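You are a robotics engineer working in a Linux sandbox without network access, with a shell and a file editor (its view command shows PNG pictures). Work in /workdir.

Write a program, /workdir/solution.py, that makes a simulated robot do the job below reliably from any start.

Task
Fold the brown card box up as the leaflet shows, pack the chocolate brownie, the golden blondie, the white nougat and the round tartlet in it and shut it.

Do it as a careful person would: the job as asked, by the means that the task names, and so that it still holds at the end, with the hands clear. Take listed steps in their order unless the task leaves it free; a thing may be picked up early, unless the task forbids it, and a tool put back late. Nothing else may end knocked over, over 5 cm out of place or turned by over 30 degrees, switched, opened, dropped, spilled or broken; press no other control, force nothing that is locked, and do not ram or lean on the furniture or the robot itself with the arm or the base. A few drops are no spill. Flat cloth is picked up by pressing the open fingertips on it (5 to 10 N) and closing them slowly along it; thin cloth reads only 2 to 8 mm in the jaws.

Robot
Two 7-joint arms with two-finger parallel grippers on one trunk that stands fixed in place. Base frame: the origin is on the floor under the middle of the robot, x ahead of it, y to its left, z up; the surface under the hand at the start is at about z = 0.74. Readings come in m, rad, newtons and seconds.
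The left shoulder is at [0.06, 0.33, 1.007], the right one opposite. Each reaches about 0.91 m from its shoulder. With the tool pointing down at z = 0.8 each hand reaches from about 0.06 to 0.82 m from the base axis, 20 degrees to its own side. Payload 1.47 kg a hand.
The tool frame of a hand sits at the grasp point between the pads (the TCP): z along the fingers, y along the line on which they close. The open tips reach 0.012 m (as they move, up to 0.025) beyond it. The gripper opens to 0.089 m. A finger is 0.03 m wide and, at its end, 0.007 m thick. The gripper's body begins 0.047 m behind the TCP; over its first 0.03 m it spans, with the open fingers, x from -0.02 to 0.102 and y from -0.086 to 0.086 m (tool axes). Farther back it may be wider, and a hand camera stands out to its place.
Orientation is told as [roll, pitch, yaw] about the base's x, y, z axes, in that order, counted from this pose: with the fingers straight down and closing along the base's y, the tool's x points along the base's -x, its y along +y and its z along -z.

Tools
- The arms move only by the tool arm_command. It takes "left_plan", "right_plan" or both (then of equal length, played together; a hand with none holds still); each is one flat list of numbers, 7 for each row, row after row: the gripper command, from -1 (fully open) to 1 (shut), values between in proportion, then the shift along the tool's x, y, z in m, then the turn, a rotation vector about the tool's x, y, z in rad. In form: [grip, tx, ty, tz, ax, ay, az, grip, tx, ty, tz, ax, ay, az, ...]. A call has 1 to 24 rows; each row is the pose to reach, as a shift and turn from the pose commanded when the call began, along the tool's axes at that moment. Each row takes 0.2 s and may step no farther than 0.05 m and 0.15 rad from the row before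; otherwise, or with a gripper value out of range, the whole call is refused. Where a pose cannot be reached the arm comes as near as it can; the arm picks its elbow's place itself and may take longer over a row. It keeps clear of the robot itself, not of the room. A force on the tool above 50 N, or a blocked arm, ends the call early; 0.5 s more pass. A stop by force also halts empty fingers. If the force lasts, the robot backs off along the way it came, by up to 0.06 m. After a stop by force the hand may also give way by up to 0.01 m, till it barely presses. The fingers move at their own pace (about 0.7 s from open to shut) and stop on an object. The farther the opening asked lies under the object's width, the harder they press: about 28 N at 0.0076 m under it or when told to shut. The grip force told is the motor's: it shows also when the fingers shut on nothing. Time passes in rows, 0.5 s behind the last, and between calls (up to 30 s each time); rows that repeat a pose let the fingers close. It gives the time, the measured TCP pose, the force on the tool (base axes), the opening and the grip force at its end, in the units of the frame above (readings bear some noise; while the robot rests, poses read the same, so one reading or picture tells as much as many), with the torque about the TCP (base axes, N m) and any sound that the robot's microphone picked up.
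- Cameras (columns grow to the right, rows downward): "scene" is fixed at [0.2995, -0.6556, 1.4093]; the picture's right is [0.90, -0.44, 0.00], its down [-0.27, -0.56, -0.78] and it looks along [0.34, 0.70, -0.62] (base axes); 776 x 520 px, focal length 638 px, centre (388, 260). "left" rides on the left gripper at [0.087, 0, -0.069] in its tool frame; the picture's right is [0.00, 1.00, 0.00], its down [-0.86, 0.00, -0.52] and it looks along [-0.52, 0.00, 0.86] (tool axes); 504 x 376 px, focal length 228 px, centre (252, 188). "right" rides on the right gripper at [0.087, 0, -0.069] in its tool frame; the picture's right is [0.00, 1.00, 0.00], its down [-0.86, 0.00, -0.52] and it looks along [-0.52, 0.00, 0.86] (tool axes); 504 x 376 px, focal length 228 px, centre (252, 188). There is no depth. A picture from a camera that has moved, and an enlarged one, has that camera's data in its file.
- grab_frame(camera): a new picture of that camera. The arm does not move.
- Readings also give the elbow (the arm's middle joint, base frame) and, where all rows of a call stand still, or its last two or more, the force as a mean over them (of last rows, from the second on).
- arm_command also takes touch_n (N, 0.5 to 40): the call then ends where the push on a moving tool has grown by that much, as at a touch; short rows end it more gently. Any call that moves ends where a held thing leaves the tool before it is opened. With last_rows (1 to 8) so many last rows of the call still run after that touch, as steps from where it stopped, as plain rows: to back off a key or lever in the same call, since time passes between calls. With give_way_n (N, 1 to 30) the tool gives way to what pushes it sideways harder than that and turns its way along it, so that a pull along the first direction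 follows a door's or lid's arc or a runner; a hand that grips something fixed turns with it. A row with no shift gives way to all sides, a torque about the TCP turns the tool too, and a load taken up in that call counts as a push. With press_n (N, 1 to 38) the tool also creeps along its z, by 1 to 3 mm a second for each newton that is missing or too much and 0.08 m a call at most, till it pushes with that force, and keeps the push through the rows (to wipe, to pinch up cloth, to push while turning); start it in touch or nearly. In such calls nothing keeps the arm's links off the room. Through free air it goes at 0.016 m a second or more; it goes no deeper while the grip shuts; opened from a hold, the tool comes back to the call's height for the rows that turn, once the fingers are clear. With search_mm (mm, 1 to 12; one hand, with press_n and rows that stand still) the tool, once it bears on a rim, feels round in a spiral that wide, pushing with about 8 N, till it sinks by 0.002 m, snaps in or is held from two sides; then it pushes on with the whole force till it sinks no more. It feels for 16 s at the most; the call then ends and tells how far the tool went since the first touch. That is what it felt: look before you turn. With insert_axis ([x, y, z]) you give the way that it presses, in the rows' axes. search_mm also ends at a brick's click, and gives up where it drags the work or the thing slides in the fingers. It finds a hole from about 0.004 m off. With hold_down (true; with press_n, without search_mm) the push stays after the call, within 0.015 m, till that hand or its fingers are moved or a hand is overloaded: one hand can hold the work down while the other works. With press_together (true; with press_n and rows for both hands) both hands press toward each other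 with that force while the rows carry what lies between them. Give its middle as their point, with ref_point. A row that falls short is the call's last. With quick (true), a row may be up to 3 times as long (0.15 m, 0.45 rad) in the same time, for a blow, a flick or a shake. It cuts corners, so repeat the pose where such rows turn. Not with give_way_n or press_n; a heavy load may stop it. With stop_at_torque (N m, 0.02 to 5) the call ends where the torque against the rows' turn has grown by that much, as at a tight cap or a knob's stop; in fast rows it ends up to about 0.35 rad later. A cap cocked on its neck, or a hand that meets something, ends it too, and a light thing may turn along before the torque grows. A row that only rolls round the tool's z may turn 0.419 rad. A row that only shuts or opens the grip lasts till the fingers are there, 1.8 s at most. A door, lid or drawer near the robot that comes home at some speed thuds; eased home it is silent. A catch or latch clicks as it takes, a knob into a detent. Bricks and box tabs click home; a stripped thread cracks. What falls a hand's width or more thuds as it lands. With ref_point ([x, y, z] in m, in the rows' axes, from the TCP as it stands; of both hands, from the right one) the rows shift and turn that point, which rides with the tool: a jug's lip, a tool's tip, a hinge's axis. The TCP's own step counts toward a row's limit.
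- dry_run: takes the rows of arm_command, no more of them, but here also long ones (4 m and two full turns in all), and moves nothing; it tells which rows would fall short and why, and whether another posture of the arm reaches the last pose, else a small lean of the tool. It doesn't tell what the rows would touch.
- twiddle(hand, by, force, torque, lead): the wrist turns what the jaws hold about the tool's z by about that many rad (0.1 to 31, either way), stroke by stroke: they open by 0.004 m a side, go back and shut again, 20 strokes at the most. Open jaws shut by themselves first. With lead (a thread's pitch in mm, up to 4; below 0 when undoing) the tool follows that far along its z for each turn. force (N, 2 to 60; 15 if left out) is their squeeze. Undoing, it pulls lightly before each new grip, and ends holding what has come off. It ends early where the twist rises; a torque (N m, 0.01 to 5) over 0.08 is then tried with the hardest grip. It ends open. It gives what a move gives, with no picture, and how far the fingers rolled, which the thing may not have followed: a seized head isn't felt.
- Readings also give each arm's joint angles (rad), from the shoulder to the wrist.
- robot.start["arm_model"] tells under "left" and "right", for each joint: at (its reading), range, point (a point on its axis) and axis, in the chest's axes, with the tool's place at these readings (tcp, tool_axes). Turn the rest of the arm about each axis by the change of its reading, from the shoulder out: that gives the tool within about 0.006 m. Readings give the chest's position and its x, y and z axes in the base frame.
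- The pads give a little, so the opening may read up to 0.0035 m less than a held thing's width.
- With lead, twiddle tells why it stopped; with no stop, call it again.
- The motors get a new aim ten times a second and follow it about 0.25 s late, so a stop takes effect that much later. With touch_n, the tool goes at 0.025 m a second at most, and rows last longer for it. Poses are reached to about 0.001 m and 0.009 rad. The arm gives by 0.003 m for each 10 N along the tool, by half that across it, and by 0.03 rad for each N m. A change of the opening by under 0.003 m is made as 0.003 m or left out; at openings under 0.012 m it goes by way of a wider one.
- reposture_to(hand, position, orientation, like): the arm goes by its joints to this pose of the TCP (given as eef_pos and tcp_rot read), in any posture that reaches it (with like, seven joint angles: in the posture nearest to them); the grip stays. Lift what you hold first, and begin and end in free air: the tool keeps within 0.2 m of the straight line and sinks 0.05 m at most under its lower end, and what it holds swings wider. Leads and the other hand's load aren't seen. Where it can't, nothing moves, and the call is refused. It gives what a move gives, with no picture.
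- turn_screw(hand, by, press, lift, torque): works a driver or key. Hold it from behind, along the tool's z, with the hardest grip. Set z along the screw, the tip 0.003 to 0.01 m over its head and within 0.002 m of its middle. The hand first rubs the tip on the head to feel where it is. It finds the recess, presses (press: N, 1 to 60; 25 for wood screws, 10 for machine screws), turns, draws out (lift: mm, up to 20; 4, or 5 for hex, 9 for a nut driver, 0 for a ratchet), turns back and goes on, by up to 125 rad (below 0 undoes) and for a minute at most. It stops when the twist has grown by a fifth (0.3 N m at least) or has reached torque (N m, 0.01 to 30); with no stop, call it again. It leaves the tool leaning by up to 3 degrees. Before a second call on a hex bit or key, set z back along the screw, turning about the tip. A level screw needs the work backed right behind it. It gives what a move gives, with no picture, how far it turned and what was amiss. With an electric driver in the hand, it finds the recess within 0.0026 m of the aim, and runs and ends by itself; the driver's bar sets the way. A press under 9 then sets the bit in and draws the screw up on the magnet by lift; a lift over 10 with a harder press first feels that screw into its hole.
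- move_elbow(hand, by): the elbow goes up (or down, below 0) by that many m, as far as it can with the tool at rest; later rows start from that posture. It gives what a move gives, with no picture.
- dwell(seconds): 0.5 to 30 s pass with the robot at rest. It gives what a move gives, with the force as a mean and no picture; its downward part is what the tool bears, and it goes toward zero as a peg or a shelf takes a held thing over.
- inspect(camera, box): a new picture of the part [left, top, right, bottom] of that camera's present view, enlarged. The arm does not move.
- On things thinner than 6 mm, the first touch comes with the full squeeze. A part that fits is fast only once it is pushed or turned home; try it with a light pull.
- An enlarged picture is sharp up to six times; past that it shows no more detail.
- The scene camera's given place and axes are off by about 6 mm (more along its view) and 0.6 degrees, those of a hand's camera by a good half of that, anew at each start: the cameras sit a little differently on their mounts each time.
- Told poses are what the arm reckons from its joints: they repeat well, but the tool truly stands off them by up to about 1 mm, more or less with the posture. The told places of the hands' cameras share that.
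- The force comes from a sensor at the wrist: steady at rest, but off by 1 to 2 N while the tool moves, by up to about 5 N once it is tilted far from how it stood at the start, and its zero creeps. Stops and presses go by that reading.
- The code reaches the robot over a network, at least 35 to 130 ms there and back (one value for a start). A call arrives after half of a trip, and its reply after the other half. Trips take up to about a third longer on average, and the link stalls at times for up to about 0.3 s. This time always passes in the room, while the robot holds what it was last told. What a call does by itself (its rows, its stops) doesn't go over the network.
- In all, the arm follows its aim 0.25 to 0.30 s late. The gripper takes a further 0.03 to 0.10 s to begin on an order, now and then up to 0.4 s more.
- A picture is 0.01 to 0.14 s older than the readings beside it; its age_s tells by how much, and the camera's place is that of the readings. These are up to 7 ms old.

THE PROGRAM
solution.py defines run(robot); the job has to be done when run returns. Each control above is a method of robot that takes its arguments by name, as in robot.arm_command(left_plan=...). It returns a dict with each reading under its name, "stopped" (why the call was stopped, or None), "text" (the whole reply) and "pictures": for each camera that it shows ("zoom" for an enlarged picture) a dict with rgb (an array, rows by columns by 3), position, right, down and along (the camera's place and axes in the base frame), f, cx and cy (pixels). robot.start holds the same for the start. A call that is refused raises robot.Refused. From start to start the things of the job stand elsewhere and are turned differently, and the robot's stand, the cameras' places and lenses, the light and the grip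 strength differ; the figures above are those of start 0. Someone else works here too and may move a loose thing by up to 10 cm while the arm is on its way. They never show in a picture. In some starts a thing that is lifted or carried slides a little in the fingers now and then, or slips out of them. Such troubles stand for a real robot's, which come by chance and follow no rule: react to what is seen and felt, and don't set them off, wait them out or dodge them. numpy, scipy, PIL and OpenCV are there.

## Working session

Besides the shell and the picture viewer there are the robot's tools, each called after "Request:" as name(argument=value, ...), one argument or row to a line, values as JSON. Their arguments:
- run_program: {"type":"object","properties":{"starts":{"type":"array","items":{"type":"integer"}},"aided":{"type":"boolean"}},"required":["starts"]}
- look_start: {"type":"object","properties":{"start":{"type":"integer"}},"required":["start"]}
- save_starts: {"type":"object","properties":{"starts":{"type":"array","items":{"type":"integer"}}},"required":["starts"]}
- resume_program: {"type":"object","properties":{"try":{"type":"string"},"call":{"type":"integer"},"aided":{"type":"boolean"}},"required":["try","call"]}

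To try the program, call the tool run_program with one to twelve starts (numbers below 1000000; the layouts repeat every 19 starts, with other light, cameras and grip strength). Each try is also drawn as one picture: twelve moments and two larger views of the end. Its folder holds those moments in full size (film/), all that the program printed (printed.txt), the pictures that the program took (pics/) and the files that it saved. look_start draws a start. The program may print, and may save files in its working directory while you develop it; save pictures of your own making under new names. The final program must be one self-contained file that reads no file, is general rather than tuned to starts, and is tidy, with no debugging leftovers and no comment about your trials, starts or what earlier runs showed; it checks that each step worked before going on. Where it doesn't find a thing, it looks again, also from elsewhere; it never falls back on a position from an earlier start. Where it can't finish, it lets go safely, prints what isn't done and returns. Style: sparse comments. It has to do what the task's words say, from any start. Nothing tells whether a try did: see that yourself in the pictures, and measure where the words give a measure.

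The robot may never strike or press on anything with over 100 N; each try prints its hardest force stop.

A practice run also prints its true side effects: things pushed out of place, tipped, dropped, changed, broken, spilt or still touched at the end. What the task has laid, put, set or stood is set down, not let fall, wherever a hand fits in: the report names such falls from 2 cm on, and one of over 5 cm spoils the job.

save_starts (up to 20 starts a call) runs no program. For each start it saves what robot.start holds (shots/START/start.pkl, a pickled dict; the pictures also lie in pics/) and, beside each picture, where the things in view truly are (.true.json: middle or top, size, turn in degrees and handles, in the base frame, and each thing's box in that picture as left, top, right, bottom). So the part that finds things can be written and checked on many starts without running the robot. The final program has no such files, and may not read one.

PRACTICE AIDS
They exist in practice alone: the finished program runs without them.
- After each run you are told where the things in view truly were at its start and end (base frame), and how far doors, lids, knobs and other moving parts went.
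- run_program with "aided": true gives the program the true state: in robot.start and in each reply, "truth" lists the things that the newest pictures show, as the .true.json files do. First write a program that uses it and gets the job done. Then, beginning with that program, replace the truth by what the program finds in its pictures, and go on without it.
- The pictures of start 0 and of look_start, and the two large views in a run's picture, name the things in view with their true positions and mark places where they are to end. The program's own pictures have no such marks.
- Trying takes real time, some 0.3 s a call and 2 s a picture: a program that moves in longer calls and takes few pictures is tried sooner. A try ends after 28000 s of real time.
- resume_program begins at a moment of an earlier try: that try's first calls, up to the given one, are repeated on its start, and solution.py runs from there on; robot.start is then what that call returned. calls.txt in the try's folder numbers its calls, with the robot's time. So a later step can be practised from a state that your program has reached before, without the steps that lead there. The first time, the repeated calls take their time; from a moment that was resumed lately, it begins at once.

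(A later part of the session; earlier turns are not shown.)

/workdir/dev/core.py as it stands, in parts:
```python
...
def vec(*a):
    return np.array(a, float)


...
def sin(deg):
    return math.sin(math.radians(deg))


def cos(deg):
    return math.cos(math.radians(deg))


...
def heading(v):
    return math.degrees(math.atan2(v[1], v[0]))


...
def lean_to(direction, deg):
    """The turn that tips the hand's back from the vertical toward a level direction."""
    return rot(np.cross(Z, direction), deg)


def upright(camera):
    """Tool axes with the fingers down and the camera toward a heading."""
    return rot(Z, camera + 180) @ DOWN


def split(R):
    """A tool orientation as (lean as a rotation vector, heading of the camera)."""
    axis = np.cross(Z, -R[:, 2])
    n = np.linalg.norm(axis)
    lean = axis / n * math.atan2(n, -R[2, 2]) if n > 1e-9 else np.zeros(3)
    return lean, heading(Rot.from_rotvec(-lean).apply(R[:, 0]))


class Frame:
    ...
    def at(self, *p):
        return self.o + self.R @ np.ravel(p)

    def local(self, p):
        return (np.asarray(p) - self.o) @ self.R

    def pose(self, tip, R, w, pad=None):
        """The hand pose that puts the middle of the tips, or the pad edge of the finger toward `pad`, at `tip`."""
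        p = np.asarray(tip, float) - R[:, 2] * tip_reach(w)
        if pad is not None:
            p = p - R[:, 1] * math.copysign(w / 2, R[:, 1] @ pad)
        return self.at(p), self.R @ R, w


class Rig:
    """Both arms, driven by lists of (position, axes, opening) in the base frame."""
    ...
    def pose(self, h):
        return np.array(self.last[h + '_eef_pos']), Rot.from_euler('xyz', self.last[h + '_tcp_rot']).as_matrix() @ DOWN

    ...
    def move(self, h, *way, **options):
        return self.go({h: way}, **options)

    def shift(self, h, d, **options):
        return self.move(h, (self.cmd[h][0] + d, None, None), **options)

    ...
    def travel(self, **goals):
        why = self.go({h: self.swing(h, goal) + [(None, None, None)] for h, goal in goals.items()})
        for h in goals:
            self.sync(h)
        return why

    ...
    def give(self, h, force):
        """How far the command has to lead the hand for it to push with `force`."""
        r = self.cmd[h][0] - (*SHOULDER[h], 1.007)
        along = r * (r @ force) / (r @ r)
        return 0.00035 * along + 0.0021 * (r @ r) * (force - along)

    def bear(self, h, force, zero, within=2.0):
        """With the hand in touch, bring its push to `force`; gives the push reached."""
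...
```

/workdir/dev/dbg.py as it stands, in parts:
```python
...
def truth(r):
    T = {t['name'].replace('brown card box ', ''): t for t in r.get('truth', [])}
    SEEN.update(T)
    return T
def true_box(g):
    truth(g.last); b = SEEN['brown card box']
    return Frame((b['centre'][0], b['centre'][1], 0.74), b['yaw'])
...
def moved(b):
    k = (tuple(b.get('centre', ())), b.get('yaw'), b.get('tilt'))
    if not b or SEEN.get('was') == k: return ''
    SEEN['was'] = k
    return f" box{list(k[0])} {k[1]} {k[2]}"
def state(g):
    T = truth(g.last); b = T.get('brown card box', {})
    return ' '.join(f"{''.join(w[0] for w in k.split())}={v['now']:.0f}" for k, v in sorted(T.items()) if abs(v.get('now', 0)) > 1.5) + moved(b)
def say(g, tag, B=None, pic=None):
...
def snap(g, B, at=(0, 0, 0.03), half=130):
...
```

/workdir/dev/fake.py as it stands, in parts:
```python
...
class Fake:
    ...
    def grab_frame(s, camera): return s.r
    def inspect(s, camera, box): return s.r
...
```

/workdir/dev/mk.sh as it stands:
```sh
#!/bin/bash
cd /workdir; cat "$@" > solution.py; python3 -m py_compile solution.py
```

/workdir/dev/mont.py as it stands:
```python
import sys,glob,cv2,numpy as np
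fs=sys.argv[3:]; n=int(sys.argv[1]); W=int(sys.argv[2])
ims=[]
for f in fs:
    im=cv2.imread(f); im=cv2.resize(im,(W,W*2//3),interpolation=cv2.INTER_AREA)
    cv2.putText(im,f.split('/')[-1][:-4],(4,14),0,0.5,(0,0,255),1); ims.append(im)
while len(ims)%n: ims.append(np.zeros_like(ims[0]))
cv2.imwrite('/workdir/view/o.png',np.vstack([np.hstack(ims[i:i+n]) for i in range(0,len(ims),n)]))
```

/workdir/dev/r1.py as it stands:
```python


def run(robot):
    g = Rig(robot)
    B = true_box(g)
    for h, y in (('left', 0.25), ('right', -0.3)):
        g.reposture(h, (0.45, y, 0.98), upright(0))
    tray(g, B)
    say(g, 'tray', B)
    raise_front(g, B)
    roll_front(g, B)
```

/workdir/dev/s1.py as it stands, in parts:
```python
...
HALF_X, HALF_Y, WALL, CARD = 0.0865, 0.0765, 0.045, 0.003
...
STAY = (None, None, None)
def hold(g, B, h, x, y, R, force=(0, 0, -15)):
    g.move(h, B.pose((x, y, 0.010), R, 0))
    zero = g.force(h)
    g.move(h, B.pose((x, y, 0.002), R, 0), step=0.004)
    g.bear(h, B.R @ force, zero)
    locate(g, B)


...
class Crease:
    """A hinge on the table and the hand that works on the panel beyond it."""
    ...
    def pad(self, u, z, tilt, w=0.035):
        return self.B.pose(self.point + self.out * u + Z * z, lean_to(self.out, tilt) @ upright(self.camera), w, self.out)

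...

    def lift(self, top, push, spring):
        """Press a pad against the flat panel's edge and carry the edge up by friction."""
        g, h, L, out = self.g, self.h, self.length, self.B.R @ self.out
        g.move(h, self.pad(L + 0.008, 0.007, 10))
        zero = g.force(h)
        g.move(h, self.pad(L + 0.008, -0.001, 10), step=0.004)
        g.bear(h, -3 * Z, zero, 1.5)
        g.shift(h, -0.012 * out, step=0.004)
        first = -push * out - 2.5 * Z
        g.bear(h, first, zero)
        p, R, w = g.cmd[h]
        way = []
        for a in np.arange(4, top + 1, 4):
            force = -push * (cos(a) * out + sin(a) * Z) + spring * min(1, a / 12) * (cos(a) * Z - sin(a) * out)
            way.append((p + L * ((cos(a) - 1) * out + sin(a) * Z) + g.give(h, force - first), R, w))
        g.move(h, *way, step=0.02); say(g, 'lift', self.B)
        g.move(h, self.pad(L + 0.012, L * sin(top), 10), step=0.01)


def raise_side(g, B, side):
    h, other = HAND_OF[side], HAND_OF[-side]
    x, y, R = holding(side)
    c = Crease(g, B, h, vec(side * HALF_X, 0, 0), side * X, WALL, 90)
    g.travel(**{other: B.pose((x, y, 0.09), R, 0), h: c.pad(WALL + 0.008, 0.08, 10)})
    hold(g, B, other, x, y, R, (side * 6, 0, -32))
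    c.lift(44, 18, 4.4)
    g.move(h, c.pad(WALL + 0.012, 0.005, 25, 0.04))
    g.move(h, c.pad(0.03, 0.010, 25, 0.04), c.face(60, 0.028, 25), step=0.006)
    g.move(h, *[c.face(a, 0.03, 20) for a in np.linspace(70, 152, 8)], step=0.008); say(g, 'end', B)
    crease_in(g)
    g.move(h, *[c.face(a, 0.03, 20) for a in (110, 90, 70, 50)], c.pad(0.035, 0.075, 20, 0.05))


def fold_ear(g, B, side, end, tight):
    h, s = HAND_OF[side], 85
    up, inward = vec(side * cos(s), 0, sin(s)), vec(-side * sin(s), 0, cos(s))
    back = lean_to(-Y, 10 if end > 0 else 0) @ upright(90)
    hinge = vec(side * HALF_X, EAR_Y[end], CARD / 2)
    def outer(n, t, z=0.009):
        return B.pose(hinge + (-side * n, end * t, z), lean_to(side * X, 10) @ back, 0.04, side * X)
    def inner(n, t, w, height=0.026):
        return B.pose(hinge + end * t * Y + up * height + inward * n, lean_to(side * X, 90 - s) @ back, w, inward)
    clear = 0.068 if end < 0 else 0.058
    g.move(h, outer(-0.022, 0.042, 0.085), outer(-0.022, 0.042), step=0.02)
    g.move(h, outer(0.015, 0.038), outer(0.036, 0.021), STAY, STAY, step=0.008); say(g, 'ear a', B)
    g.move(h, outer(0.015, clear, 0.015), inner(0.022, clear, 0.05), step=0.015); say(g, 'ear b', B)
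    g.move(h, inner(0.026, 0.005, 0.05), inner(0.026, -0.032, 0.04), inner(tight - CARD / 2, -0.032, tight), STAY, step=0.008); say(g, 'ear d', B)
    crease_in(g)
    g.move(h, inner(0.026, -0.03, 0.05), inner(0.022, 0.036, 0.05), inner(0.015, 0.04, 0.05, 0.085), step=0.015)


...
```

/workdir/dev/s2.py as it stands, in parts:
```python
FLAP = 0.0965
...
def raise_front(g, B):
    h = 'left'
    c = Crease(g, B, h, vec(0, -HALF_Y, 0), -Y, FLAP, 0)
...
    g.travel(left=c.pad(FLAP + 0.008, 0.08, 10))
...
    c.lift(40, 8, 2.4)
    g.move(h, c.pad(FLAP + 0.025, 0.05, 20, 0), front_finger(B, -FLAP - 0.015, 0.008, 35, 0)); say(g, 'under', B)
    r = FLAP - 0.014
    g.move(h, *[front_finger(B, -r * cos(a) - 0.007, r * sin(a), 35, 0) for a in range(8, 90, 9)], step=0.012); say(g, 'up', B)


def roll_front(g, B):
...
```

```bash
cd /workdir && python3 - <<'EOF'
s=open('dev/s1.py').read()
s=s.replace("    g.move(h, inner(0.026, -0.03, 0.05), inner(0.022, 0.036, 0.05), inner(0.015, 0.04, 0.05, 0.085), step=0.015)",
"    g.move(h, inner(0.03, -0.03, 0.032), inner(0.03, 0.02, 0.032), inner(0.022, 0.04, 0.04), inner(0.015, 0.04, 0.04, 0.085), step=0.012)")
s=s.replace("; say(g, 'ear a', B)","").replace("; say(g, 'ear b', B)","")
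s=s.replace("""        g.bear(h, -3 * Z, zero, 1.5)
        g.shift(h, -0.012 * out, step=0.004)
""","""        g.bear(h, -3 * Z, zero, 1.5); say(g, 'down', self.B); print(self.B.local(g.pose(h)[0]), zero)
        g.shift(h, -0.012 * out, step=0.004); say(g, 'in', self.B); print(self.B.local(g.pose(h)[0]))
""").replace("""        g.bear(h, first, zero)
""","""        g.bear(h, first, zero); say(g, 'pre', self.B); print(self.B.local(g.pose(h)[0]))
""")
open('dev/s1.py','w').write(s)
d=open('dev/dbg.py').read()
d=d.replace("def state(g):\n    T = truth(g.last); b = T.get('brown card box', {})\n    return ' '.join(f\"{''.join(w[0] for w in k.split())}={v['now']:.0f}\" for k, v in sorted(T.items()) if abs(v.get('now', 0)) > 1.5) + moved(b)",
"""ANG = {}
def state(g):
    T = truth(g.last); b = T.get('brown card box', {}); out = []
    for k, v in sorted(T.items()):
        if 'now' in v and abs(v['now'] - ANG.get(k, 0)) > 1.5:
            ANG[k] = v['now']; out.append(f"{''.join(w[0] for w in k.split()) if ' ' in k else k}={v['now']:.0f}")
    return ' '.join(out) + moved(b)
def mark(g, tag):
    ANG.clear(); print('MARK', tag, 't=%.1f' % g.last['clock'], state(g))""")
open('dev/dbg.py','w').write(d)
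EOF
cat > dev/r3.py <<'EOF'


def run(robot):
    g = Rig(robot)
    B = true_box(g)
    raise_front(g, B)
    snap(g, B, (0, -0.1, 0.02), 100)
EOF
dev/mk.sh dev/core.py dev/dbg.py dev/s1.py dev/s2.py dev/r3.py; sed -n 66,92p runs/027_start0/calls.txt | tr '\n' ';'
```

```text
66 152.5 s arm_command;67 156.4 s arm_command;68 159.2 s arm_command;69 161.0 s arm_command;70 164.5 s arm_command;71 171.1 s dwell;72 173.8 s arm_command;73 175.7 s arm_command;74 180.1 s arm_command;75 182.3 s arm_command;76 185.5 s arm_command;77 186.5 s arm_command;78 187.6 s arm_command;79 188.8 s arm_command;80 189.6 s arm_command;81 190.4 s arm_command;82 191.6 s arm_command;83 192.6 s arm_command;84 193.8 s arm_command;85 194.7 s arm_command;86 195.5 s arm_command;87 198.1 s arm_command;88 199.7 s arm_command;89 201.3 s arm_command;90 205.9 s arm_command;91 207.0 s arm_command;92 208.8 s arm_command;
```

Request:
resume_program(
  try="runs/027_start0",
  call=73,
  aided=true,
)

```text
start 0: the program ran to its end; ended at 206 s after 19 calls; force stops 0; side effects: bake box is still touched; picture: runs/028_start0/film.png
truly, at the start (base frame, m): brown card box middle [0.552, -0.172, 0.741], turned -98.0 degrees; chocolate brownie middle [0.665, 0.176, 0.76], turned 151.0 degrees; brown card box inside top [0.553, -0.172, 0.743], turned -98.0 degrees; golden blondie middle [0.589, 0.224, 0.76], turned 141.0 degrees; white nougat middle [0.617, 0.1, 0.76], turned 144.0 degrees; round tartlet middle [0.541, 0.148, 0.76], turned 147.0 degrees; square board middle [0.603, 0.162, 0.745], turned 147.0 degrees; brown card box inner wall middle [0.403, -0.151, 0.741], turned to 0.0 degrees (shut 90.0, open 0.0); brown card box wall top middle [0.428, -0.154, 0.741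], turned to -0.0 degrees (shut 90.0, open 0.0); brown card box left front ear middle [0.466, -0.05, 0.741], turned to -0.0 degrees (shut 90.0, open 0.0); brown card box front wall middle [0.453, -0.158, 0.741], turned to -0.0 degrees (shut 90.0, open 0.0); brown card box right front ear middle [0.436, -0.266, 0.741], turned to -0.0 degrees (shut 90.0, open 0.0); brown card box left side middle [0.567, -0.063, 0.741], turned to 0.0 degrees (shut 90.0, open 0.0); brown card box right side middle [0.537, -0.28, 0.741], turned to 0.0 degrees (shut 90.0, open 0.0); brown card box left back ear middle [0.664, -0.077, 0.741], turned to 0.0 degrees (shut 90.0, open 0.0); brown card box back wall middle [0.65, -0.185, 0.741], turned to -0.0 degrees (shut 90.0, open 0.0)
truly, at the end (base frame, m): brown card box middle [0.551, -0.171, 0.741], turned -98.0 degrees; chocolate brownie middle [0.665, 0.176, 0.76], turned 151.0 degrees; brown card box inside top [0.553, -0.172, 0.743], turned -98.0 degrees; golden blondie middle [0.589, 0.224, 0.76], turned 141.0 degrees; white nougat middle [0.617, 0.1, 0.76], turned 144.0 degrees; round tartlet middle [0.541, 0.148, 0.76], turned 147.0 degrees; brown card box right back ear middle [0.612, -0.248, 0.769], turned to 94.3 degrees (shut 90.0, open 0.0); brown card box back wall middle [0.649, -0.185, 0.742], turned to 0.0 degrees (shut 90.0, open 0.0); brown card box left back ear middle [0.63, -0.115, 0.769], turned to 95.8 degrees (shut 90.0, open 0.0); brown card box right side middle [0.538, -0.262, 0.764], turned to 76.3 degrees (shut 90.0, open 0.0); brown card box left front ear middle [0.486, -0.098, 0.77], turned to 88.4 degrees (shut 90.0, open 0.0); brown card box right front ear middle [0.468, -0.225, 0.77], turned to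 87.2 degrees (shut 90.0, open 0.0); brown card box front wall middle [0.452, -0.158, 0.742], turned to 0.6 degrees (shut 90.0, open 0.0); brown card box wall top middle [0.427, -0.154, 0.742], turned to -0.2 degrees (shut 90.0, open 0.0); brown card box inner wall middle [0.402, -0.151, 0.742], turned to -0.1 degrees (shut 90.0, open 0.0); brown card box left side middle [0.563, -0.081, 0.764], turned to 76.5 degrees (shut 90.0, open 0.0)
truly, parts that move: brown card box inner wall turns from 90 (shut) to 0 (open) degrees: 0 at the start, -0.1 to 0 on the way, -0.1 at the end; brown card box wall top turns from 90 (shut) to 0 (open) degrees: -0 at the start, -0.2 to -0 on the way, -0.2 at the end; brown card box left front ear turns from 90 (shut) to 0 (open) degrees: -0 at the start, -10.2 to 150.4 on the way, 88.4 at the end; brown card box front wall turns from 90 (shut) to 0 (open) degrees: -0 at the start, -0 to 0.6 on the way, 0.6 at the end; brown card box right front ear turns from 90 (shut) to 0 (open) degrees: -0 at the start, -10.5 to 149.7 on the way, 87.2 at the end; brown card box left side turns from 90 (shut) to 0 (open) degrees: 0 at the start, 0 to 139.3 on the way, 76.5 at the end; brown card box right side turns from 90 (shut) to 0 (open) degrees: 0 at the start, 0 to 139.5 on the way, 76.3 at the end; brown card box left back ear turns from 90 (shut) to 0 (open) degrees: 0 at the start, -10.2 to 162.3 on the way, 95.8 at the end
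down: lbe=96 lfe=88 ls=76 rbe=94 rfe=87 rs=76 box[0.551, -0.171, 0.741] -98.0 0 |l F[-1  0  3] e[-1  0  2] w36 
[-0.0009 -0.1679  0.028 ] [0.1 0.2 0.2]
in:  |l F[-1 -3  4] e[-1 -1  2] w36 
[-0.0006 -0.1575  0.0279]
pre:  |l F[ 0 -7  3] e[ 1 -5  0] w37 
[-0.0007 -0.1565  0.0276]
lift:  
under:  
up:
```

```bash
cd /workdir && cat >> dev/dbg.py <<'EOF'
def closeup(g, h, p, half=40):
    c = g.robot.grab_frame(camera=h)['pictures'][h]
    d = p - c['position']; z = d @ c['along']
    u, v = c['cx'] + c['f'] * (d @ c['right']) / z, c['cy'] + c['f'] * (d @ c['down']) / z
    g.robot.inspect(camera=h, box=[int(u - half), int(v - half * 2 // 3), int(u + half), int(v + half * 2 // 3)])
EOF
cat > dev/r3.py <<'EOF'


def run(robot):
    g = Rig(robot)
    B = true_box(g)
    h = 'left'
    c = Crease(g, B, h, vec(0, -HALF_Y, 0), -Y, FLAP, 0)
    R = lean_to(X + Y * 0.7, 22) @ upright(0)
    g.travel(left=c.pad(FLAP + 0.008, 0.08, 10))
    g.travel(right=B.pose((0.005, 0.045, 0.09), R, 0))
    hold(g, B, 'right', 0.005, 0.045, R, (0, -3, -28))
    L, out = FLAP, B.R @ -Y
    for tilt, w, push in ((10, 0.035, 8), (5, 0.07, 8), (5, 0.07, 12), (10, 0.035, 12)):
        g.move(h, c.pad(L + 0.012, 0.03, tilt, w), c.pad(L + 0.008, 0.007, tilt, w), STAY)
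        zero = g.force(h)
        g.move(h, c.pad(L + 0.008, -0.001, tilt, w), step=0.004)
        g.bear(h, -3 * Z, zero, 1.5)
        g.shift(h, -0.012 * out, step=0.004)
        first = -push * out - 2.5 * Z
        g.bear(h, first, zero, 1); say(g, (tilt, w, push), B)
        if push == 8: closeup(g, h, B.at(0.016, -0.173, 0.003))
        p, R, w = g.cmd[h]
        for a in (1, 2, 4, 7):
            force = -push * (cos(a) * out + sin(a) * Z) + 2.4 * min(1, a / 12) * (cos(a) * Z - sin(a) * out)
            g.move(h, (p + L * ((cos(a) - 1) * out + sin(a) * Z) + g.give(h, force - first), R, w)); say(g, a, B)
        g.shift(h, 0.02 * out)
EOF
dev/mk.sh dev/core.py dev/dbg.py dev/s1.py dev/s2.py dev/r3.py
```

```text
(no output)
```

Request:
resume_program(
  try="runs/027_start0",
  call=73,
  aided=true,
)

```text
start 0: the program ran to its end; ended at 241 s after 64 calls; force stops 0; side effects: bake box is still touched; picture: runs/029_start0/film.png
truly, at the start (base frame, m): brown card box middle [0.552, -0.172, 0.741], turned -98.0 degrees; chocolate brownie middle [0.665, 0.176, 0.76], turned 151.0 degrees; brown card box inside top [0.553, -0.172, 0.743], turned -98.0 degrees; golden blondie middle [0.589, 0.224, 0.76], turned 141.0 degrees; white nougat middle [0.617, 0.1, 0.76], turned 144.0 degrees; round tartlet middle [0.541, 0.148, 0.76], turned 147.0 degrees; square board middle [0.603, 0.162, 0.745], turned 147.0 degrees; brown card box inner wall middle [0.403, -0.151, 0.741], turned to 0.0 degrees (shut 90.0, open 0.0); brown card box wall top middle [0.428, -0.154, 0.741], turned to -0.0 degrees (shut 90.0, open 0.0); brown card box left front ear middle [0.466, -0.05, 0.741], turned to -0.0 degrees (shut 90.0, open 0.0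); brown card box front wall middle [0.453, -0.158, 0.741], turned to -0.0 degrees (shut 90.0, open 0.0); brown card box right front ear middle [0.436, -0.266, 0.741], turned to -0.0 degrees (shut 90.0, open 0.0); brown card box left side middle [0.567, -0.063, 0.741], turned to 0.0 degrees (shut 90.0, open 0.0); brown card box right side middle [0.537, -0.28, 0.741], turned to 0.0 degrees (shut 90.0, open 0.0); brown card box left back ear middle [0.664, -0.077, 0.741], turned to 0.0 degrees (shut 90.0, open 0.0); brown card box back wall middle [0.65, -0.185, 0.741], turned to -0.0 degrees (shut 90.0, open 0.0)
truly, at the end (base frame, m): brown card box middle [0.552, -0.172, 0.741], turned -98.0 degrees; chocolate brownie middle [0.665, 0.176, 0.76], turned 151.0 degrees; brown card box inside top [0.554, -0.172, 0.743], turned -98.0 degrees; round tartlet middle [0.541, 0.148, 0.76], turned 147.0 degrees; brown card box inner wall middle [0.403, -0.15, 0.742], turned to 0.7 degrees (shut 90.0, open 0.0); brown card box right back ear middle [0.613, -0.248, 0.769], turned to 94.3 degrees (shut 90.0, open 0.0); brown card box back wall middle [0.651, -0.186, 0.741], turned to 0.0 degrees (shut 90.0, open 0.0); brown card box wall top middle [0.428, -0.154, 0.742], turned to 0.6 degrees (shut 90.0, open 0.0); brown card box front wall middle [0.454, -0.157, 0.742], turned to 0.2 degrees (shut 90.0, open 0.0); brown card box right side middle [0.539, -0.263, 0.764], turned to 76.3 degrees (shut 90.0, open 0.0); brown card box left front ear middle [0.488, -0.098, 0.77], turned to 88.4 degrees (shut 90.0, open 0.0); brown card box right front ear middle [0.469, -0.224, 0.77], turned to 87.2 degrees (shut 90.0, open 0.0); brown card box left side middle [0.566, -0.081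, 0.764], turned to 76.5 degrees (shut 90.0, open 0.0); brown card box lid middle [0.744, -0.2, 0.742], turned to -0.0 degrees (shut 90.0, open 0.0); brown card box right lid wing middle [0.732, -0.298, 0.742], turned to 0.0 degrees (shut 90.0, open 0.0); brown card box left lid wing middle [0.761, -0.102, 0.742], turned to 0.0 degrees (shut 90.0, open 0.0)
truly, parts that move: brown card box inner wall turns from 90 (shut) to 0 (open) degrees: 0 at the start, 0 to 4.5 on the way, 0.7 at the end; brown card box wall top turns from 90 (shut) to 0 (open) degrees: -0 at the start, -0 to 5 on the way, 0.6 at the end; brown card box left front ear turns from 90 (shut) to 0 (open) degrees: -0 at the start, -0 to 88.4 on the way, 88.4 at the end; brown card box front wall turns from 90 (shut) to 0 (open) degrees: -0 at the start, -0 to 5.2 on the way, 0.2 at the end; brown card box right front ear turns from 90 (shut) to 0 (open) degrees: -0 at the start, -0 to 87.2 on the way, 87.2 at the end; brown card box left side turns from 90 (shut) to 0 (open) degrees: 0 at the start, 0 to 76.5 on the way, 76.5 at the end; brown card box right side turns from 90 (shut) to 0 (open) degrees: 0 at the start, 0 to 76.3 on the way, 76.3 at the end; brown card box left back ear turns from 90 (shut) to 0 (open) degrees: 0 at the start, 0 to 95.8 on the way, 95.8 at the end
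(10, 0.035, 8): lbe=96 lfe=88 ls=76 rbe=94 rfe=87 rs=76 box[0.551, -0.172, 0.741] -98.0 0 |l F[-1 -8  2] e[ 1 -6  0] w37 
1:  |l F[ 0 -8  0] e[ 1 -7 -2] w37 
2:  |l F[ 0 -8  0] e[ 1 -6 -2] w37 
4: fw=2 iw=2 wt=2 |l F[ 0 -7  1] e[ 1 -6 -2] w37 
7: fw=4 iw=4 wt=4 |l F[ 0 -7  1] e[ 0 -6 -2] w37 
(5, 0.07, 8): fw=0 iw=1 wt=1 |l F[ 0 -7  3] e[ 1 -5  0] w72 
1:  |l F[ 0 -7  0] e[ 0 -6 -2] w72 
2: fw=2 |l F[ 0 -6  0] e[ 0 -6 -2] w72 
4:  |l F[-1 -8  1] e[ 0 -6 -2] w72 
7: fw=5 iw=3 wt=4 |l F[ 0 -7  0] e[ 0 -6 -2] w72 
(5, 0.07, 12): fw=0 iw=1 wt=1 |l F[  0 -13   2] e[  1 -10  -3] w73 
1:  |l F[  0 -12   1] e[  1 -10  -4] w73 
2: fw=2 box[0.552, -0.172, 0.741] -98.0 0 |l F[ -1 -12   1] e[  1 -10  -5] w73 
4: wt=2 |l F[  0 -12   1] e[  1 -10  -5] w73 
7: fw=4 iw=4 wt=5 |l F[ -1 -11   2] e[ 1 -9 -4] w73 
(10, 0.035, 12): fw=0 iw=1 wt=1 |l F[  0 -11   3] e[ 2 -9 -2] w37 
1:  |l F[  2 -11   1] e[ 2 -9 -3] w36 
2: fw=2 |l F[  0 -11   0] e[ 2 -9 -3] w36 
4: iw=2 wt=3 |l F[  0 -10   1] e[ 2 -9 -3] w36 
7: fw=4 iw=4 wt=5 |l F[  0 -10   1] e[ 1 -8 -2] w36
```

```bash
cd /workdir && ls runs/029_start0/pics | grep png; python3 dev/mont.py 2 700 $(ls runs/029_start0/pics/*zoom*.png 2>/dev/null || ls runs/029_start0/pics/*.png | tail -4)
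```

```text
119_left.png
120_zoom.png
135_left.png
136_zoom.png
```

View /workdir/view/o.png

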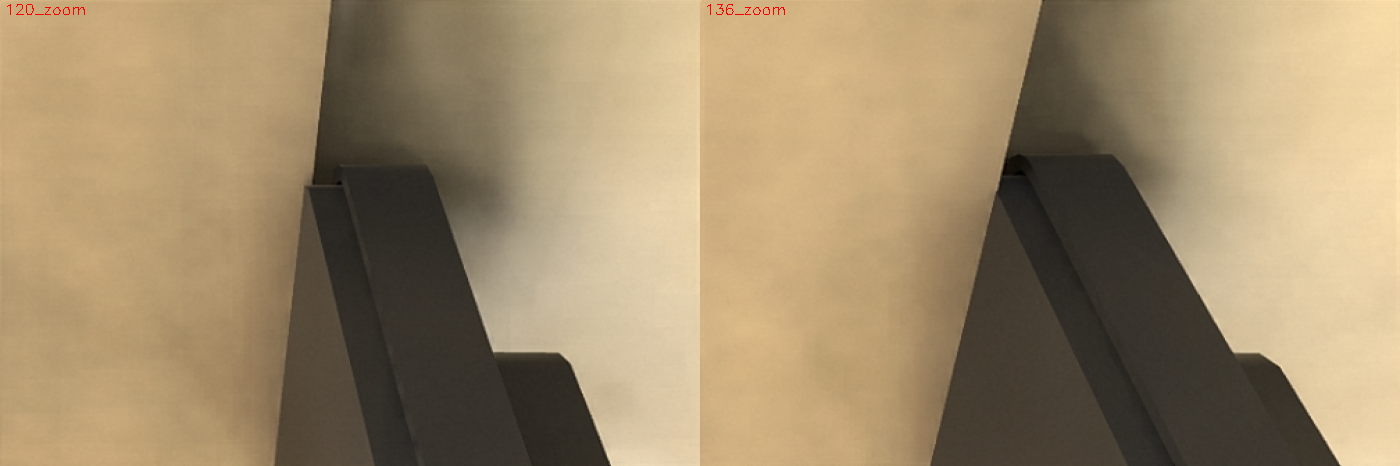

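```bash
cd /workdir && python3 - <<'EOF'
s=open('dev/s1.py').read()
a=s.index("    def lift("); b=s.index("def raise_side")
s=s[:a]+'''    def ready(self, z):
        return self.pad(self.length + 0.008, z, 5, 0.07)

    def lift(self, top, push, spring):
        """Press a pad against the flat panel's edge and carry the edge up by friction."""
        g, h, L, out = self.g, self.h, self.length, self.B.R @ self.out
        g.move(h, self.ready(0.007))
        zero = g.force(h)
        g.move(h, self.ready(-0.001), step=0.004)
        g.bear(h, -3 * Z, zero, 1.5)
        g.shift(h, -0.012 * out, step=0.004)
        first = -push * out - 3 * Z
        g.bear(h, first, zero, 1.5); say(g, 'pre', self.B)
        p, R, w = g.cmd[h]
        way = []
        for a in (0.5, 1, 2, *np.arange(4, top + 1, 3)):
            force = -push * (cos(a) * out + sin(a) * Z) + spring * min(1, a / 12) * (cos(a) * Z - sin(a) * out)
            way.append((p + L * ((cos(a) - 1) * out + sin(a) * Z) + g.give(h, force - first), R, w))
        g.move(h, *way, step=0.02); say(g, 'lift', self.B)
        g.move(h, self.ready(L * sin(top)), step=0.01)


'''+s[b:]
s=s.replace("c.pad(WALL + 0.008, 0.08, 10)","c.ready(0.08)")
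open('dev/s1.py','w').write(s)
s=open('dev/s2.py').read()
s=s.replace("c.pad(FLAP + 0.008, 0.08, 10)","c.ready(0.08)").replace("c.lift(40, 8, 2.4)","c.lift(40, 10, 2.4)")
open('dev/s2.py','w').write(s)
EOF
cat > dev/r3.py <<'EOF'


def run(robot):
    g = Rig(robot)
    B = true_box(g)
    robot.grab_frame(camera='scene')
    raise_front(g, B)
    roll_front(g, B)
EOF
dev/mk.sh dev/core.py dev/dbg.py dev/s1.py dev/s2.py dev/r3.py
```

```text
(no output)
```

Request:
resume_program(
  try="runs/027_start0",
  call=73,
  aided=true,
)

```text
start 0: the program ran to its end; ended at 229 s after 38 calls; force stops 0; side effects: bake box is still touched; picture: runs/030_start0/film.png
truly, at the start (base frame, m): brown card box middle [0.552, -0.172, 0.741], turned -98.0 degrees; chocolate brownie middle [0.665, 0.176, 0.76], turned 151.0 degrees; brown card box inside top [0.553, -0.172, 0.743], turned -98.0 degrees; golden blondie middle [0.589, 0.224, 0.76], turned 141.0 degrees; white nougat middle [0.617, 0.1, 0.76], turned 144.0 degrees; round tartlet middle [0.541, 0.148, 0.76], turned 147.0 degrees; square board middle [0.603, 0.162, 0.745], turned 147.0 degrees; brown card box inner wall middle [0.403, -0.151, 0.741], turned to 0.0 degrees (shut 90.0, open 0.0); brown card box wall top middle [0.428, -0.154, 0.741], turned to -0.0 degrees (shut 90.0, open 0.0); brown card box left front ear middle [0.466, -0.05, 0.741], turned to -0.0 degrees (shut 90.0, open 0.0); brown card box front wall middle [0.453, -0.158, 0.741], turned to -0.0 degrees (shut 90.0, open 0.0); brown card box right front ear middle [0.436, -0.266, 0.741], turned to -0.0 degrees (shut 90.0, open 0.0); brown card box left side middle [0.567, -0.063, 0.741], turned to 0.0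 degrees (shut 90.0, open 0.0); brown card box right side middle [0.537, -0.28, 0.741], turned to 0.0 degrees (shut 90.0, open 0.0); brown card box left back ear middle [0.664, -0.077, 0.741], turned to 0.0 degrees (shut 90.0, open 0.0); brown card box back wall middle [0.65, -0.185, 0.741], turned to -0.0 degrees (shut 90.0, open 0.0)
truly, at the end (base frame, m): brown card box middle [0.551, -0.171, 0.741], turned -98.0 degrees; chocolate brownie middle [0.665, 0.176, 0.76], turned 151.0 degrees; brown card box inside top [0.552, -0.172, 0.743], turned -98.0 degrees; brown card box right back ear middle [0.612, -0.248, 0.769], turned to 94.3 degrees (shut 90.0, open 0.0); brown card box back wall middle [0.649, -0.185, 0.742], turned to 0.0 degrees (shut 90.0, open 0.0); brown card box left back ear middle [0.63, -0.115, 0.769], turned to 95.8 degrees (shut 90.0, open 0.0); brown card box right side middle [0.538, -0.262, 0.764], turned to 76.3 degrees (shut 90.0, open 0.0); brown card box left side middle [0.563, -0.081, 0.764], turned to 76.5 degrees (shut 90.0, open 0.0); brown card box left front ear middle [0.486, -0.098, 0.77], turned to 88.4 degrees (shut 90.0, open 0.0); brown card box right front ear middle [0.468, -0.225, 0.77], turned to 87.2 degrees (shut 90.0, open 0.0); brown card box front wall middle [0.452, -0.158, 0.742], turned to 0.5 degrees (shut 90.0, open 0.0); brown card box wall top middle [0.427, -0.154, 0.742], turned to -0.3 degrees (shut 90.0, open 0.0); brown card box lid middle [0.742, -0.198, 0.742], turned to -0.0 degrees (shut 90.0, open 0.0); brown card box inner wall middle [0.401, -0.151, 0.742], turned to -0.3 degrees (shut 90.0, open 0.0); brown card box right lid wing middle [0.731, -0.297, 0.742], turned to 0.0 degrees (shut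 90.0, open 0.0); brown card box left lid wing middle [0.759, -0.1, 0.742], turned to 0.0 degrees (shut 90.0, open 0.0)
truly, parts that move: brown card box inner wall turns from 90 (shut) to 0 (open) degrees: 0 at the start, -0.3 to 0 on the way, -0.3 at the end; brown card box wall top turns from 90 (shut) to 0 (open) degrees: -0 at the start, -0.3 to -0 on the way, -0.3 at the end; brown card box left front ear turns from 90 (shut) to 0 (open) degrees: -0 at the start, -0 to 88.4 on the way, 88.4 at the end; brown card box front wall turns from 90 (shut) to 0 (open) degrees: -0 at the start, -0 to 0.5 on the way, 0.5 at the end; brown card box right front ear turns from 90 (shut) to 0 (open) degrees: -0 at the start, -0 to 87.2 on the way, 87.2 at the end; brown card box left side turns from 90 (shut) to 0 (open) degrees: 0 at the start, 0 to 76.5 on the way, 76.5 at the end; brown card box right side turns from 90 (shut) to 0 (open) degrees: 0 at the start, 0 to 76.3 on the way, 76.3 at the end; brown card box left back ear turns from 90 (shut) to 0 (open) degrees: 0 at the start, 0 to 95.8 on the way, 95.8 at the end
pre: lbe=96 lfe=88 ls=76 rbe=94 rfe=87 rs=76 box[0.551, -0.171, 0.741] -98.0 0 |l F[  0 -10   3] e[ 2 -8 -1] w72 
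lift:  
under:  
up:  
15:  
30:  
45:  
60:  
75:  
90:  
0.035:  
0.033:  
0.029:  
0.022:  
0.014:  
0.007:  
free:
```

```bash
cd /workdir && cat > dev/s2.py <<'EOF'


FLAP = 0.0965


def front_finger(B, y, z, tilt, w):
    """The pad edge of the finger nearer the lid, at a place measured from the front crease."""
    return B.pose((0, y - HALF_Y, z), lean_to(-Y, tilt) @ upright(0), w, Y)


def raise_front(g, B):
    h = 'left'
    edge = Crease(g, B, h, vec(0, -HALF_Y - 0.048, 0), -Y, FLAP - 0.048, 0)
    R = lean_to(X + Y * 0.7, 22) @ upright(0)
    g.travel(left=edge.ready(0.08))
    g.travel(right=B.pose((0.005, 0.045, 0.09), R, 0))
    hold(g, B, 'right', 0.005, 0.045, R, (0, -6, -32))
    edge.lift(55, 18, 4.4)
    c = Crease(g, B, h, vec(0, -HALF_Y, 0), -Y, FLAP, 0)
    g.move(h, c.pad(FLAP + 0.012, 0.005, 25, 0.04)); say(g, 'under', B)
    g.move(h, c.pad(0.080, 0.009, 25, 0.04), step=0.006); say(g, 'under', B)
    g.move(h, *[c.pad(0.076 * cos(a), 0.076 * sin(a), 25, 0.03) for a in range(15, 105, 8)], step=0.012); say(g, 'up', B)
    for a in (135, 150, 165, 180):
        g.move(h, c.pad(-0.003 + 0.034 * cos(a), 0.049 + 0.034 * sin(a), 25, 0.025), step=0.006); say(g, a, B)
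    snap(g, B, (0, -0.06, 0.04), 100)


def roll_front(g, B):
    h = 'left'
    g.move(h, front_finger(B, 0.040, 0.050, 25, 0.003), STAY, STAY); say(g, 'shut', B)
    g.move(h, front_finger(B, 0.037, 0.049, 25, 0.02), front_finger(B, 0.037, 0.049, 25, 0.045), step=0.003); say(g, 'open', B)
    for y, z in ((0.035, 0.040), (0.033, 0.033), (0.029, 0.026), (0.022, 0.02), (0.014, 0.016), (0.007, 0.014)):
        out = min(0.024, z + 0.0)
        d = vec(y + 0.002, z - out)
        g.move(h, front_finger(B, y, z, heading(d), np.linalg.norm(d)), STAY, step=0.006); say(g, y, B)
    snap(g, B, (0, -0.06, 0.04), 100)
    g.move(h, (None, None, 0.035), STAY, STAY)
    g.shift(h, Z * 0.1); say(g, 'free', B)
    snap(g, B, (0, -0.06, 0.04), 100)
EOF
dev/mk.sh dev/core.py dev/dbg.py dev/s1.py dev/s2.py dev/r1.py; python3 dev/fake.py 0;  dev/mk.sh dev/core.py dev/dbg.py dev/s1.py dev/s2.py dev/r3.py
```

```text
   !! roll_front:421<run:433 ARM 8
time 157 calls 80
```

Request:
resume_program(
  try="runs/027_start0",
  call=73,
  aided=true,
)

```text
start 0: the program ran to its end; ended at 235 s after 42 calls; force stops 0; side effects: bake box is still touched; picture: runs/031_start0/film.png
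truly, at the start (base frame, m): brown card box middle [0.552, -0.172, 0.741], turned -98.0 degrees; chocolate brownie middle [0.665, 0.176, 0.76], turned 151.0 degrees; brown card box inside top [0.553, -0.172, 0.743], turned -98.0 degrees; golden blondie middle [0.589, 0.224, 0.76], turned 141.0 degrees; white nougat middle [0.617, 0.1, 0.76], turned 144.0 degrees; round tartlet middle [0.541, 0.148, 0.76], turned 147.0 degrees; square board middle [0.603, 0.162, 0.745], turned 147.0 degrees; brown card box inner wall middle [0.403, -0.151, 0.741], turned to 0.0 degrees (shut 90.0, open 0.0); brown card box wall top middle [0.428, -0.154, 0.741], turned to -0.0 degrees (shut 90.0, open 0.0); brown card box left front ear middle [0.466, -0.05, 0.741], turned to -0.0 degrees (shut 90.0, open 0.0); brown card box front wall middle [0.453, -0.158, 0.741], turned to -0.0 degrees (shut 90.0, open 0.0); brown card box right front ear middle [0.436, -0.266, 0.741], turned to -0.0 degrees (shut 90.0, open 0.0); brown card box left side middle [0.567, -0.063, 0.741], turned to 0.0 degrees (shut 90.0, open 0.0); brown card box right side middle [0.537, -0.28, 0.741], turned to 0.0 degrees (shut 90.0, open 0.0); brown card box left back ear middle [0.664, -0.077, 0.741], turned to 0.0 degrees (shut 90.0, open 0.0); brown card box back wall middle [0.65, -0.185, 0.741], turned to -0.0 degrees (shut 90.0, open 0.0)
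truly, at the end (base frame, m): brown card box middle [0.551, -0.171, 0.741], turned -98.0 degrees; chocolate brownie middle [0.665, 0.176, 0.76], turned 151.0 degrees; brown card box inside top [0.552, -0.172, 0.743], turned -98.0 degrees; brown card box right back ear middle [0.612, -0.247, 0.769], turned to 94.3 degrees (shut 90.0, open 0.0); brown card box back wall middle [0.649, -0.185, 0.741], turned to 0.0 degrees (shut 90.0, open 0.0); brown card box inner wall middle [0.452, -0.157, 0.804], turned to 55.3 degrees (shut 90.0, open 0.0); brown card box left back ear middle [0.63, -0.115, 0.769], turned to 95.8 degrees (shut 90.0, open 0.0); brown card box right side middle [0.538, -0.262, 0.764], turned to 77.9 degrees (shut 90.0, open 0.0); brown card box wall top middle [0.446, -0.156, 0.78], turned to 2.9 degrees (shut 90.0, open 0.0); brown card box left side middle [0.564, -0.08, 0.764], turned to 76.4 degrees (shut 90.0, open 0.0); brown card box front wall middle [0.461, -0.159, 0.759], turned to 52.3 degrees (shut 90.0, open 0.0); brown card box left front ear middle [0.487, -0.097, 0.77], turned to 88.5 degrees (shut 90.0, open 0.0); brown card box right front ear middle [0.466, -0.223, 0.769], turned to 83.6 degrees (shut 90.0, open 0.0); brown card box lid middle [0.742, -0.198, 0.741], turned to -0.0 degrees (shut 90.0, open 0.0); brown card box right lid wing middle [0.731, -0.297, 0.742], turned to 0.0 degrees (shut 90.0, open 0.0); brown card box left lid wing middle [0.759, -0.101, 0.742], turned to 0.0 degrees (shut 90.0, open 0.0)
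truly, parts that move: brown card box inner wall turns from 90 (shut) to 0 (open) degrees: 0 at the start, 0 to 98.3 on the way, 55.3 at the end; brown card box wall top turns from 90 (shut) to 0 (open) degrees: -0 at the start, -0 to 15.3 on the way, 2.9 at the end; brown card box left front ear turns from 90 (shut) to 0 (open) degrees: -0 at the start, -0 to 111.7 on the way, 88.5 at the end; brown card box front wall turns from 90 (shut) to 0 (open) degrees: -0 at the start, -0.1 to 94.8 on the way, 52.3 at the end; brown card box right front ear turns from 90 (shut) to 0 (open) degrees: -0 at the start, -0 to 112.2 on the way, 83.6 at the end; brown card box left side turns from 90 (shut) to 0 (open) degrees: 0 at the start, 0 to 76.5 on the way, 76.4 at the end; brown card box right side turns from 90 (shut) to 0 (open) degrees: 0 at the start, 0 to 77.9 on the way, 77.9 at the end; brown card box left back ear turns from 90 (shut) to 0 (open) degrees: 0 at the start, 0 to 95.8 on the way, 95.8 at the end
pre: lbe=96 lfe=88 ls=76 rbe=94 rfe=87 rs=76 box[0.551, -0.171, 0.741] -98.0 0 |l F[  1 -18   2] e[  4 -15  -3] w74 
lift: iw=59 wt=8 box[0.552, -0.171, 0.741] -98.0 0 |l F[-2 -9 12] e[ 4 -5  6] w73 
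under: iw=26 wt=0 box[0.551, -0.171, 0.741] -98.0 0 
under: iw=30 wt=2 
up: fw=84 iw=44 wt=8 |l F[ 1 -1  2] e[0 0 2] w30 
135: fw=91 lfe=92 rfe=92 
150: fw=93 iw=50 lfe=103 rfe=103 wt=10 |l F[ 0 -1  3] e[0 0 3] w25 
165: iw=60 lfe=109 rfe=108 wt=14 |l F[-2 -2  5] e[0 1 4] w25 
180: iw=65 lfe=111 |l F[-4 -6  9] e[ 1 -1  7] w26 
shut: iw=68 rfe=112 |l F[1 2 6] e[1 3 7] w3 
open: fw=73 iw=60 lfe=88 rfe=87 wt=9 |l F[-1 -1  4] e[1 1 3] w49 
0.035: fw=69 iw=69 |l F[0 0 6] e[1 1 5] w44 
   STOP: stopped in row 3 (left hand): the held thing left the tool; the commanded pose is now the measured o
0.033: fw=71 |l F[-1  0  4] e[0 0 0] w39 |r F[ 1 -1  3] e[-1 12 24] w0 stopped in row 3 (left hand): the held thing left 
0.029: fw=67 iw=83 wt=12 |l F[1 0 5] e[1 0 0] w35 |r F[ 1 -1  3] e[-1 12 24] w0 
0.022: fw=61 iw=91 |l F[1 1 3] e[ 1  0 -1] w30 |r F[ 1 -1  3] e[-1 12 24] w0 
0.014: fw=57 iw=94 rfe=84 |l F[1 1 6] e[1 1 1] w30 |r F[ 1 -1  3] e[-1 12 24] w0 
0.007: fw=55 rfe=82 |l F[-1  1  9] e[1 3 3] w30 |r F[ 1 -1  3] e[-1 12 24] w0 
free: fw=52 iw=55 rfe=84 rs=78 wt=3 |l F[-1  0  1] e[ 0 -1 -3] w35 |r F[ 1 -1  3] e[-1 12 24] w0
```

```bash
cd /workdir && python3 - <<'EOF'
s=open('dev/s2.py').read()
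a=s.index("    for a in (135, 150, 165, 180):")
s=s[:a]+'''    g.move(h, *[c.pad(-0.003 + 0.034 * cos(a), 0.053 + 0.034 * sin(a), 25, 0.025) for a in (135, 150, 165, 180)], step=0.006); say(g, 'over', B)


def roll_front(g, B):
    h = 'left'
    g.move(h, front_finger(B, 0.040, 0.054, 15, 0.003), STAY, STAY, front_finger(B, 0.039, 0.053, -3, 0.003)); say(g, 'shut', B)
    g.move(h, *[front_finger(B, 0.038, 0.052, -6, w) for w in np.linspace(0.01, 0.066, 8)], STAY); say(g, 'open', B)
    g.move(h, front_finger(B, 0.038, 0.05, 25, 0.066), front_finger(B, 0.037, 0.048, 30, 0.044), step=0.003); say(g, 'straddle', B)
    snap(g, B, (0, -0.06, 0.04), 100)
    for y, z in ((0.035, 0.040), (0.033, 0.033), (0.029, 0.026), (0.022, 0.02), (0.014, 0.016), (0.007, 0.014)):
        out = min(0.024, z + 0.0)
        d = vec(y, z - out)
        g.move(h, front_finger(B, y, z, heading(d), np.linalg.norm(d)), STAY, step=0.006); say(g, y, B)
    snap(g, B, (0, -0.06, 0.04), 100)
    g.move(h, (None, None, 0.0), STAY, STAY); say(g, 'tight', B)
    g.move(h, (None, None, 0.035), STAY, STAY)
    g.shift(h, Z * 0.1); say(g, 'free', B)
    snap(g, B, (0, -0.06, 0.04), 100)
'''
open('dev/s2.py','w').write(s)
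EOF
dev/mk.sh dev/core.py dev/dbg.py dev/s1.py dev/s2.py dev/r1.py; python3 dev/fake.py 0;  dev/mk.sh dev/core.py dev/dbg.py dev/s1.py dev/s2.py dev/r3.py
```

```text
   !! roll_front:411<run:434 GAP 5 ARM 8
   !! roll_front:412<run:434 GAP 5 ARM 6
   !! roll_front:413<run:434 GAP 9
   !! roll_front:422<run:434 ARM 7
time 160 calls 79
```

```bash
cd /workdir && sed -i 's/lean_to(X + Y \* 0.7, 22)/lean_to(X + Y * 0.8, 28)/; s/0.005, 0.045,/0.0, 0.052,/' dev/s2.py && dev/mk.sh dev/core.py dev/dbg.py dev/s1.py dev/s2.py dev/r1.py; python3 dev/fake.py 0;  dev/mk.sh dev/core.py dev/dbg.py dev/s1.py dev/s2.py dev/r3.py
```

```text
time 161 calls 79
```

Request:
resume_program(
  try="runs/027_start0",
  call=73,
  aided=true,
)

```text
start 0: the program ran to its end; ended at 235 s after 38 calls; force stops 0; side effects: bake box is still touched; picture: runs/032_start0/film.png
truly, at the start (base frame, m): brown card box middle [0.552, -0.172, 0.741], turned -98.0 degrees; chocolate brownie middle [0.665, 0.176, 0.76], turned 151.0 degrees; brown card box inside top [0.553, -0.172, 0.743], turned -98.0 degrees; golden blondie middle [0.589, 0.224, 0.76], turned 141.0 degrees; white nougat middle [0.617, 0.1, 0.76], turned 144.0 degrees; round tartlet middle [0.541, 0.148, 0.76], turned 147.0 degrees; square board middle [0.603, 0.162, 0.745], turned 147.0 degrees; brown card box inner wall middle [0.403, -0.151, 0.741], turned to 0.0 degrees (shut 90.0, open 0.0); brown card box wall top middle [0.428, -0.154, 0.741], turned to -0.0 degrees (shut 90.0, open 0.0); brown card box left front ear middle [0.466, -0.05, 0.741], turned to -0.0 degrees (shut 90.0, open 0.0); brown card box front wall middle [0.453, -0.158, 0.741], turned to -0.0 degrees (shut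 90.0, open 0.0); brown card box right front ear middle [0.436, -0.266, 0.741], turned to -0.0 degrees (shut 90.0, open 0.0); brown card box left side middle [0.567, -0.063, 0.741], turned to 0.0 degrees (shut 90.0, open 0.0); brown card box right side middle [0.537, -0.28, 0.741], turned to 0.0 degrees (shut 90.0, open 0.0); brown card box left back ear middle [0.664, -0.077, 0.741], turned to 0.0 degrees (shut 90.0, open 0.0); brown card box back wall middle [0.65, -0.185, 0.741], turned to -0.0 degrees (shut 90.0, open 0.0)
truly, at the end (base frame, m): brown card box middle [0.551, -0.171, 0.741], turned -98.0 degrees; brown card box inside top [0.553, -0.172, 0.743], turned -98.0 degrees; brown card box back wall middle [0.65, -0.185, 0.742], turned to 0.0 degrees (shut 90.0, open 0.0); brown card box right back ear middle [0.613, -0.245, 0.767], turned to 94.3 degrees (shut 90.0, open 0.0); brown card box left back ear middle [0.63, -0.117, 0.767], turned to 95.8 degrees (shut 90.0, open 0.0); brown card box inner wall middle [0.466, -0.16, 0.795], turned to 70.8 degrees (shut 90.0, open 0.0); brown card box right side middle [0.539, -0.26, 0.764], turned to 81.9 degrees (shut 90.0, open 0.0); brown card box wall top middle [0.448, -0.157, 0.781], turned to 26.2 degrees (shut 90.0, open 0.0); brown card box left side middle [0.564, -0.083, 0.764], turned to 81.8 degrees (shut 90.0, open 0.0); brown card box front wall middle [0.462, -0.159, 0.76], turned to 52.5 degrees (shut 90.0, open 0.0); brown card box left front ear middle [0.486, -0.1, 0.768], turned to 87.8 degrees (shut 90.0, open 0.0); brown card box right front ear middle [0.469, -0.222, 0.768], turned to 87.3 degrees (shut 90.0, open 0.0); brown card box lid middle [0.743, -0.198, 0.742], turned to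 -0.0 degrees (shut 90.0, open 0.0); brown card box right lid wing middle [0.732, -0.297, 0.742], turned to 0.0 degrees (shut 90.0, open 0.0); brown card box left lid wing middle [0.759, -0.1, 0.742], turned to 0.0 degrees (shut 90.0, open 0.0); brown card box lid flap middle [0.832, -0.211, 0.742], turned to 0.0 degrees (shut 90.0, open 0.0)
truly, parts that move: brown card box inner wall turns from 90 (shut) to 0 (open) degrees: 0 at the start, 0 to 125.8 on the way, 70.8 at the end; brown card box wall top turns from 90 (shut) to 0 (open) degrees: -0 at the start, -0 to 56 on the way, 26.2 at the end; brown card box left front ear turns from 90 (shut) to 0 (open) degrees: -0 at the start, -0 to 110.7 on the way, 87.8 at the end; brown card box front wall turns from 90 (shut) to 0 (open) degrees: -0 at the start, -0.1 to 94.6 on the way, 52.5 at the end; brown card box right front ear turns from 90 (shut) to 0 (open) degrees: -0 at the start, -0 to 109.2 on the way, 87.3 at the end; brown card box left side turns from 90 (shut) to 0 (open) degrees: 0 at the start, 0 to 87.5 on the way, 81.8 at the end; brown card box right side turns from 90 (shut) to 0 (open) degrees: 0 at the start, 0 to 87.5 on the way, 81.9 at the end; brown card box left back ear turns from 90 (shut) to 0 (open) degrees: 0 at the start, 0 to 95.8 on the way, 95.8 at the end
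pre: lbe=96 lfe=88 ls=76 rbe=94 rfe=87 rs=76 box[0.552, -0.171, 0.741] -98.0 0 |l F[  0 -16   3] e[  5 -14  -2] w74 
lift: iw=52 wt=11 |l F[  0 -10  12] e[ 4 -7  6] w73 
under: iw=23 wt=1 
under: fw=2 iw=26 wt=3 
up: fw=84 iw=39 wt=9 |l F[ 1 -1  3] e[0 0 2] w30 
over: fw=95 iw=61 lfe=111 rfe=109 wt=18 |l F[-2 -2  6] e[-1  0  4] w26 
shut: iw=68 lfe=105 rfe=105 wt=16 |l F[0 0 5] e[-1  1  4] w3 
open: fw=92 iw=70 lfe=103 rfe=103 |l F[1 1 4] e[0 1 3] w67 
straddle: fw=90 iw=78 lfe=100 ls=79 rfe=100 rs=79 |l F[1 1 4] e[0 1 3] w44 
0.035: fw=92 iw=82 lfe=102 rfe=102 wt=12 box[0.551, -0.171, 0.741] -98.0 0 |l F[-2 -1 11] e[0 2 8] w41 
0.033: iw=87 ls=81 rs=81 |l F[-7 -6 20] e[ 0  2 13] w38 
0.029: iw=95 lfe=100 rfe=100 wt=8 
   STOP: stopped in row 2 (left hand): the held thing left the tool; the commanded pose is now the measured o
0.022: fw=90 iw=122 lfe=90 ls=85 rfe=90 rs=85 wt=20 box[0.552, -0.171, 0.741] -98.0 0 |r F[ 1 -1  3] e[-2 13 24] w0 stopped in row 2 (left hand): the held thing left 
0.014: iw=126 wt=26 |l F[-4 -3 13] e[0 3 9] w20 |r F[ 1 -1  3] e[-2 13 24] w0 
0.007: wt=37 |l F[-2  1 10] e[0 4 8] w16 |r F[ 1 -1  3] e[-2 13 24] w0 
tight: iw=123 ls=87 rs=87 wt=56 |l F[-2 -2  7] e[1 1 5] w9 |r F[ 1 -1  3] e[-2 13 24] w0 
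free: fw=52 iw=71 lfe=88 ls=82 rfe=87 rs=82 wt=26 box[0.551, -0.171, 0.741] -98.0 0 |r F[ 1 -1  3] e[-2 13 24] w0
```

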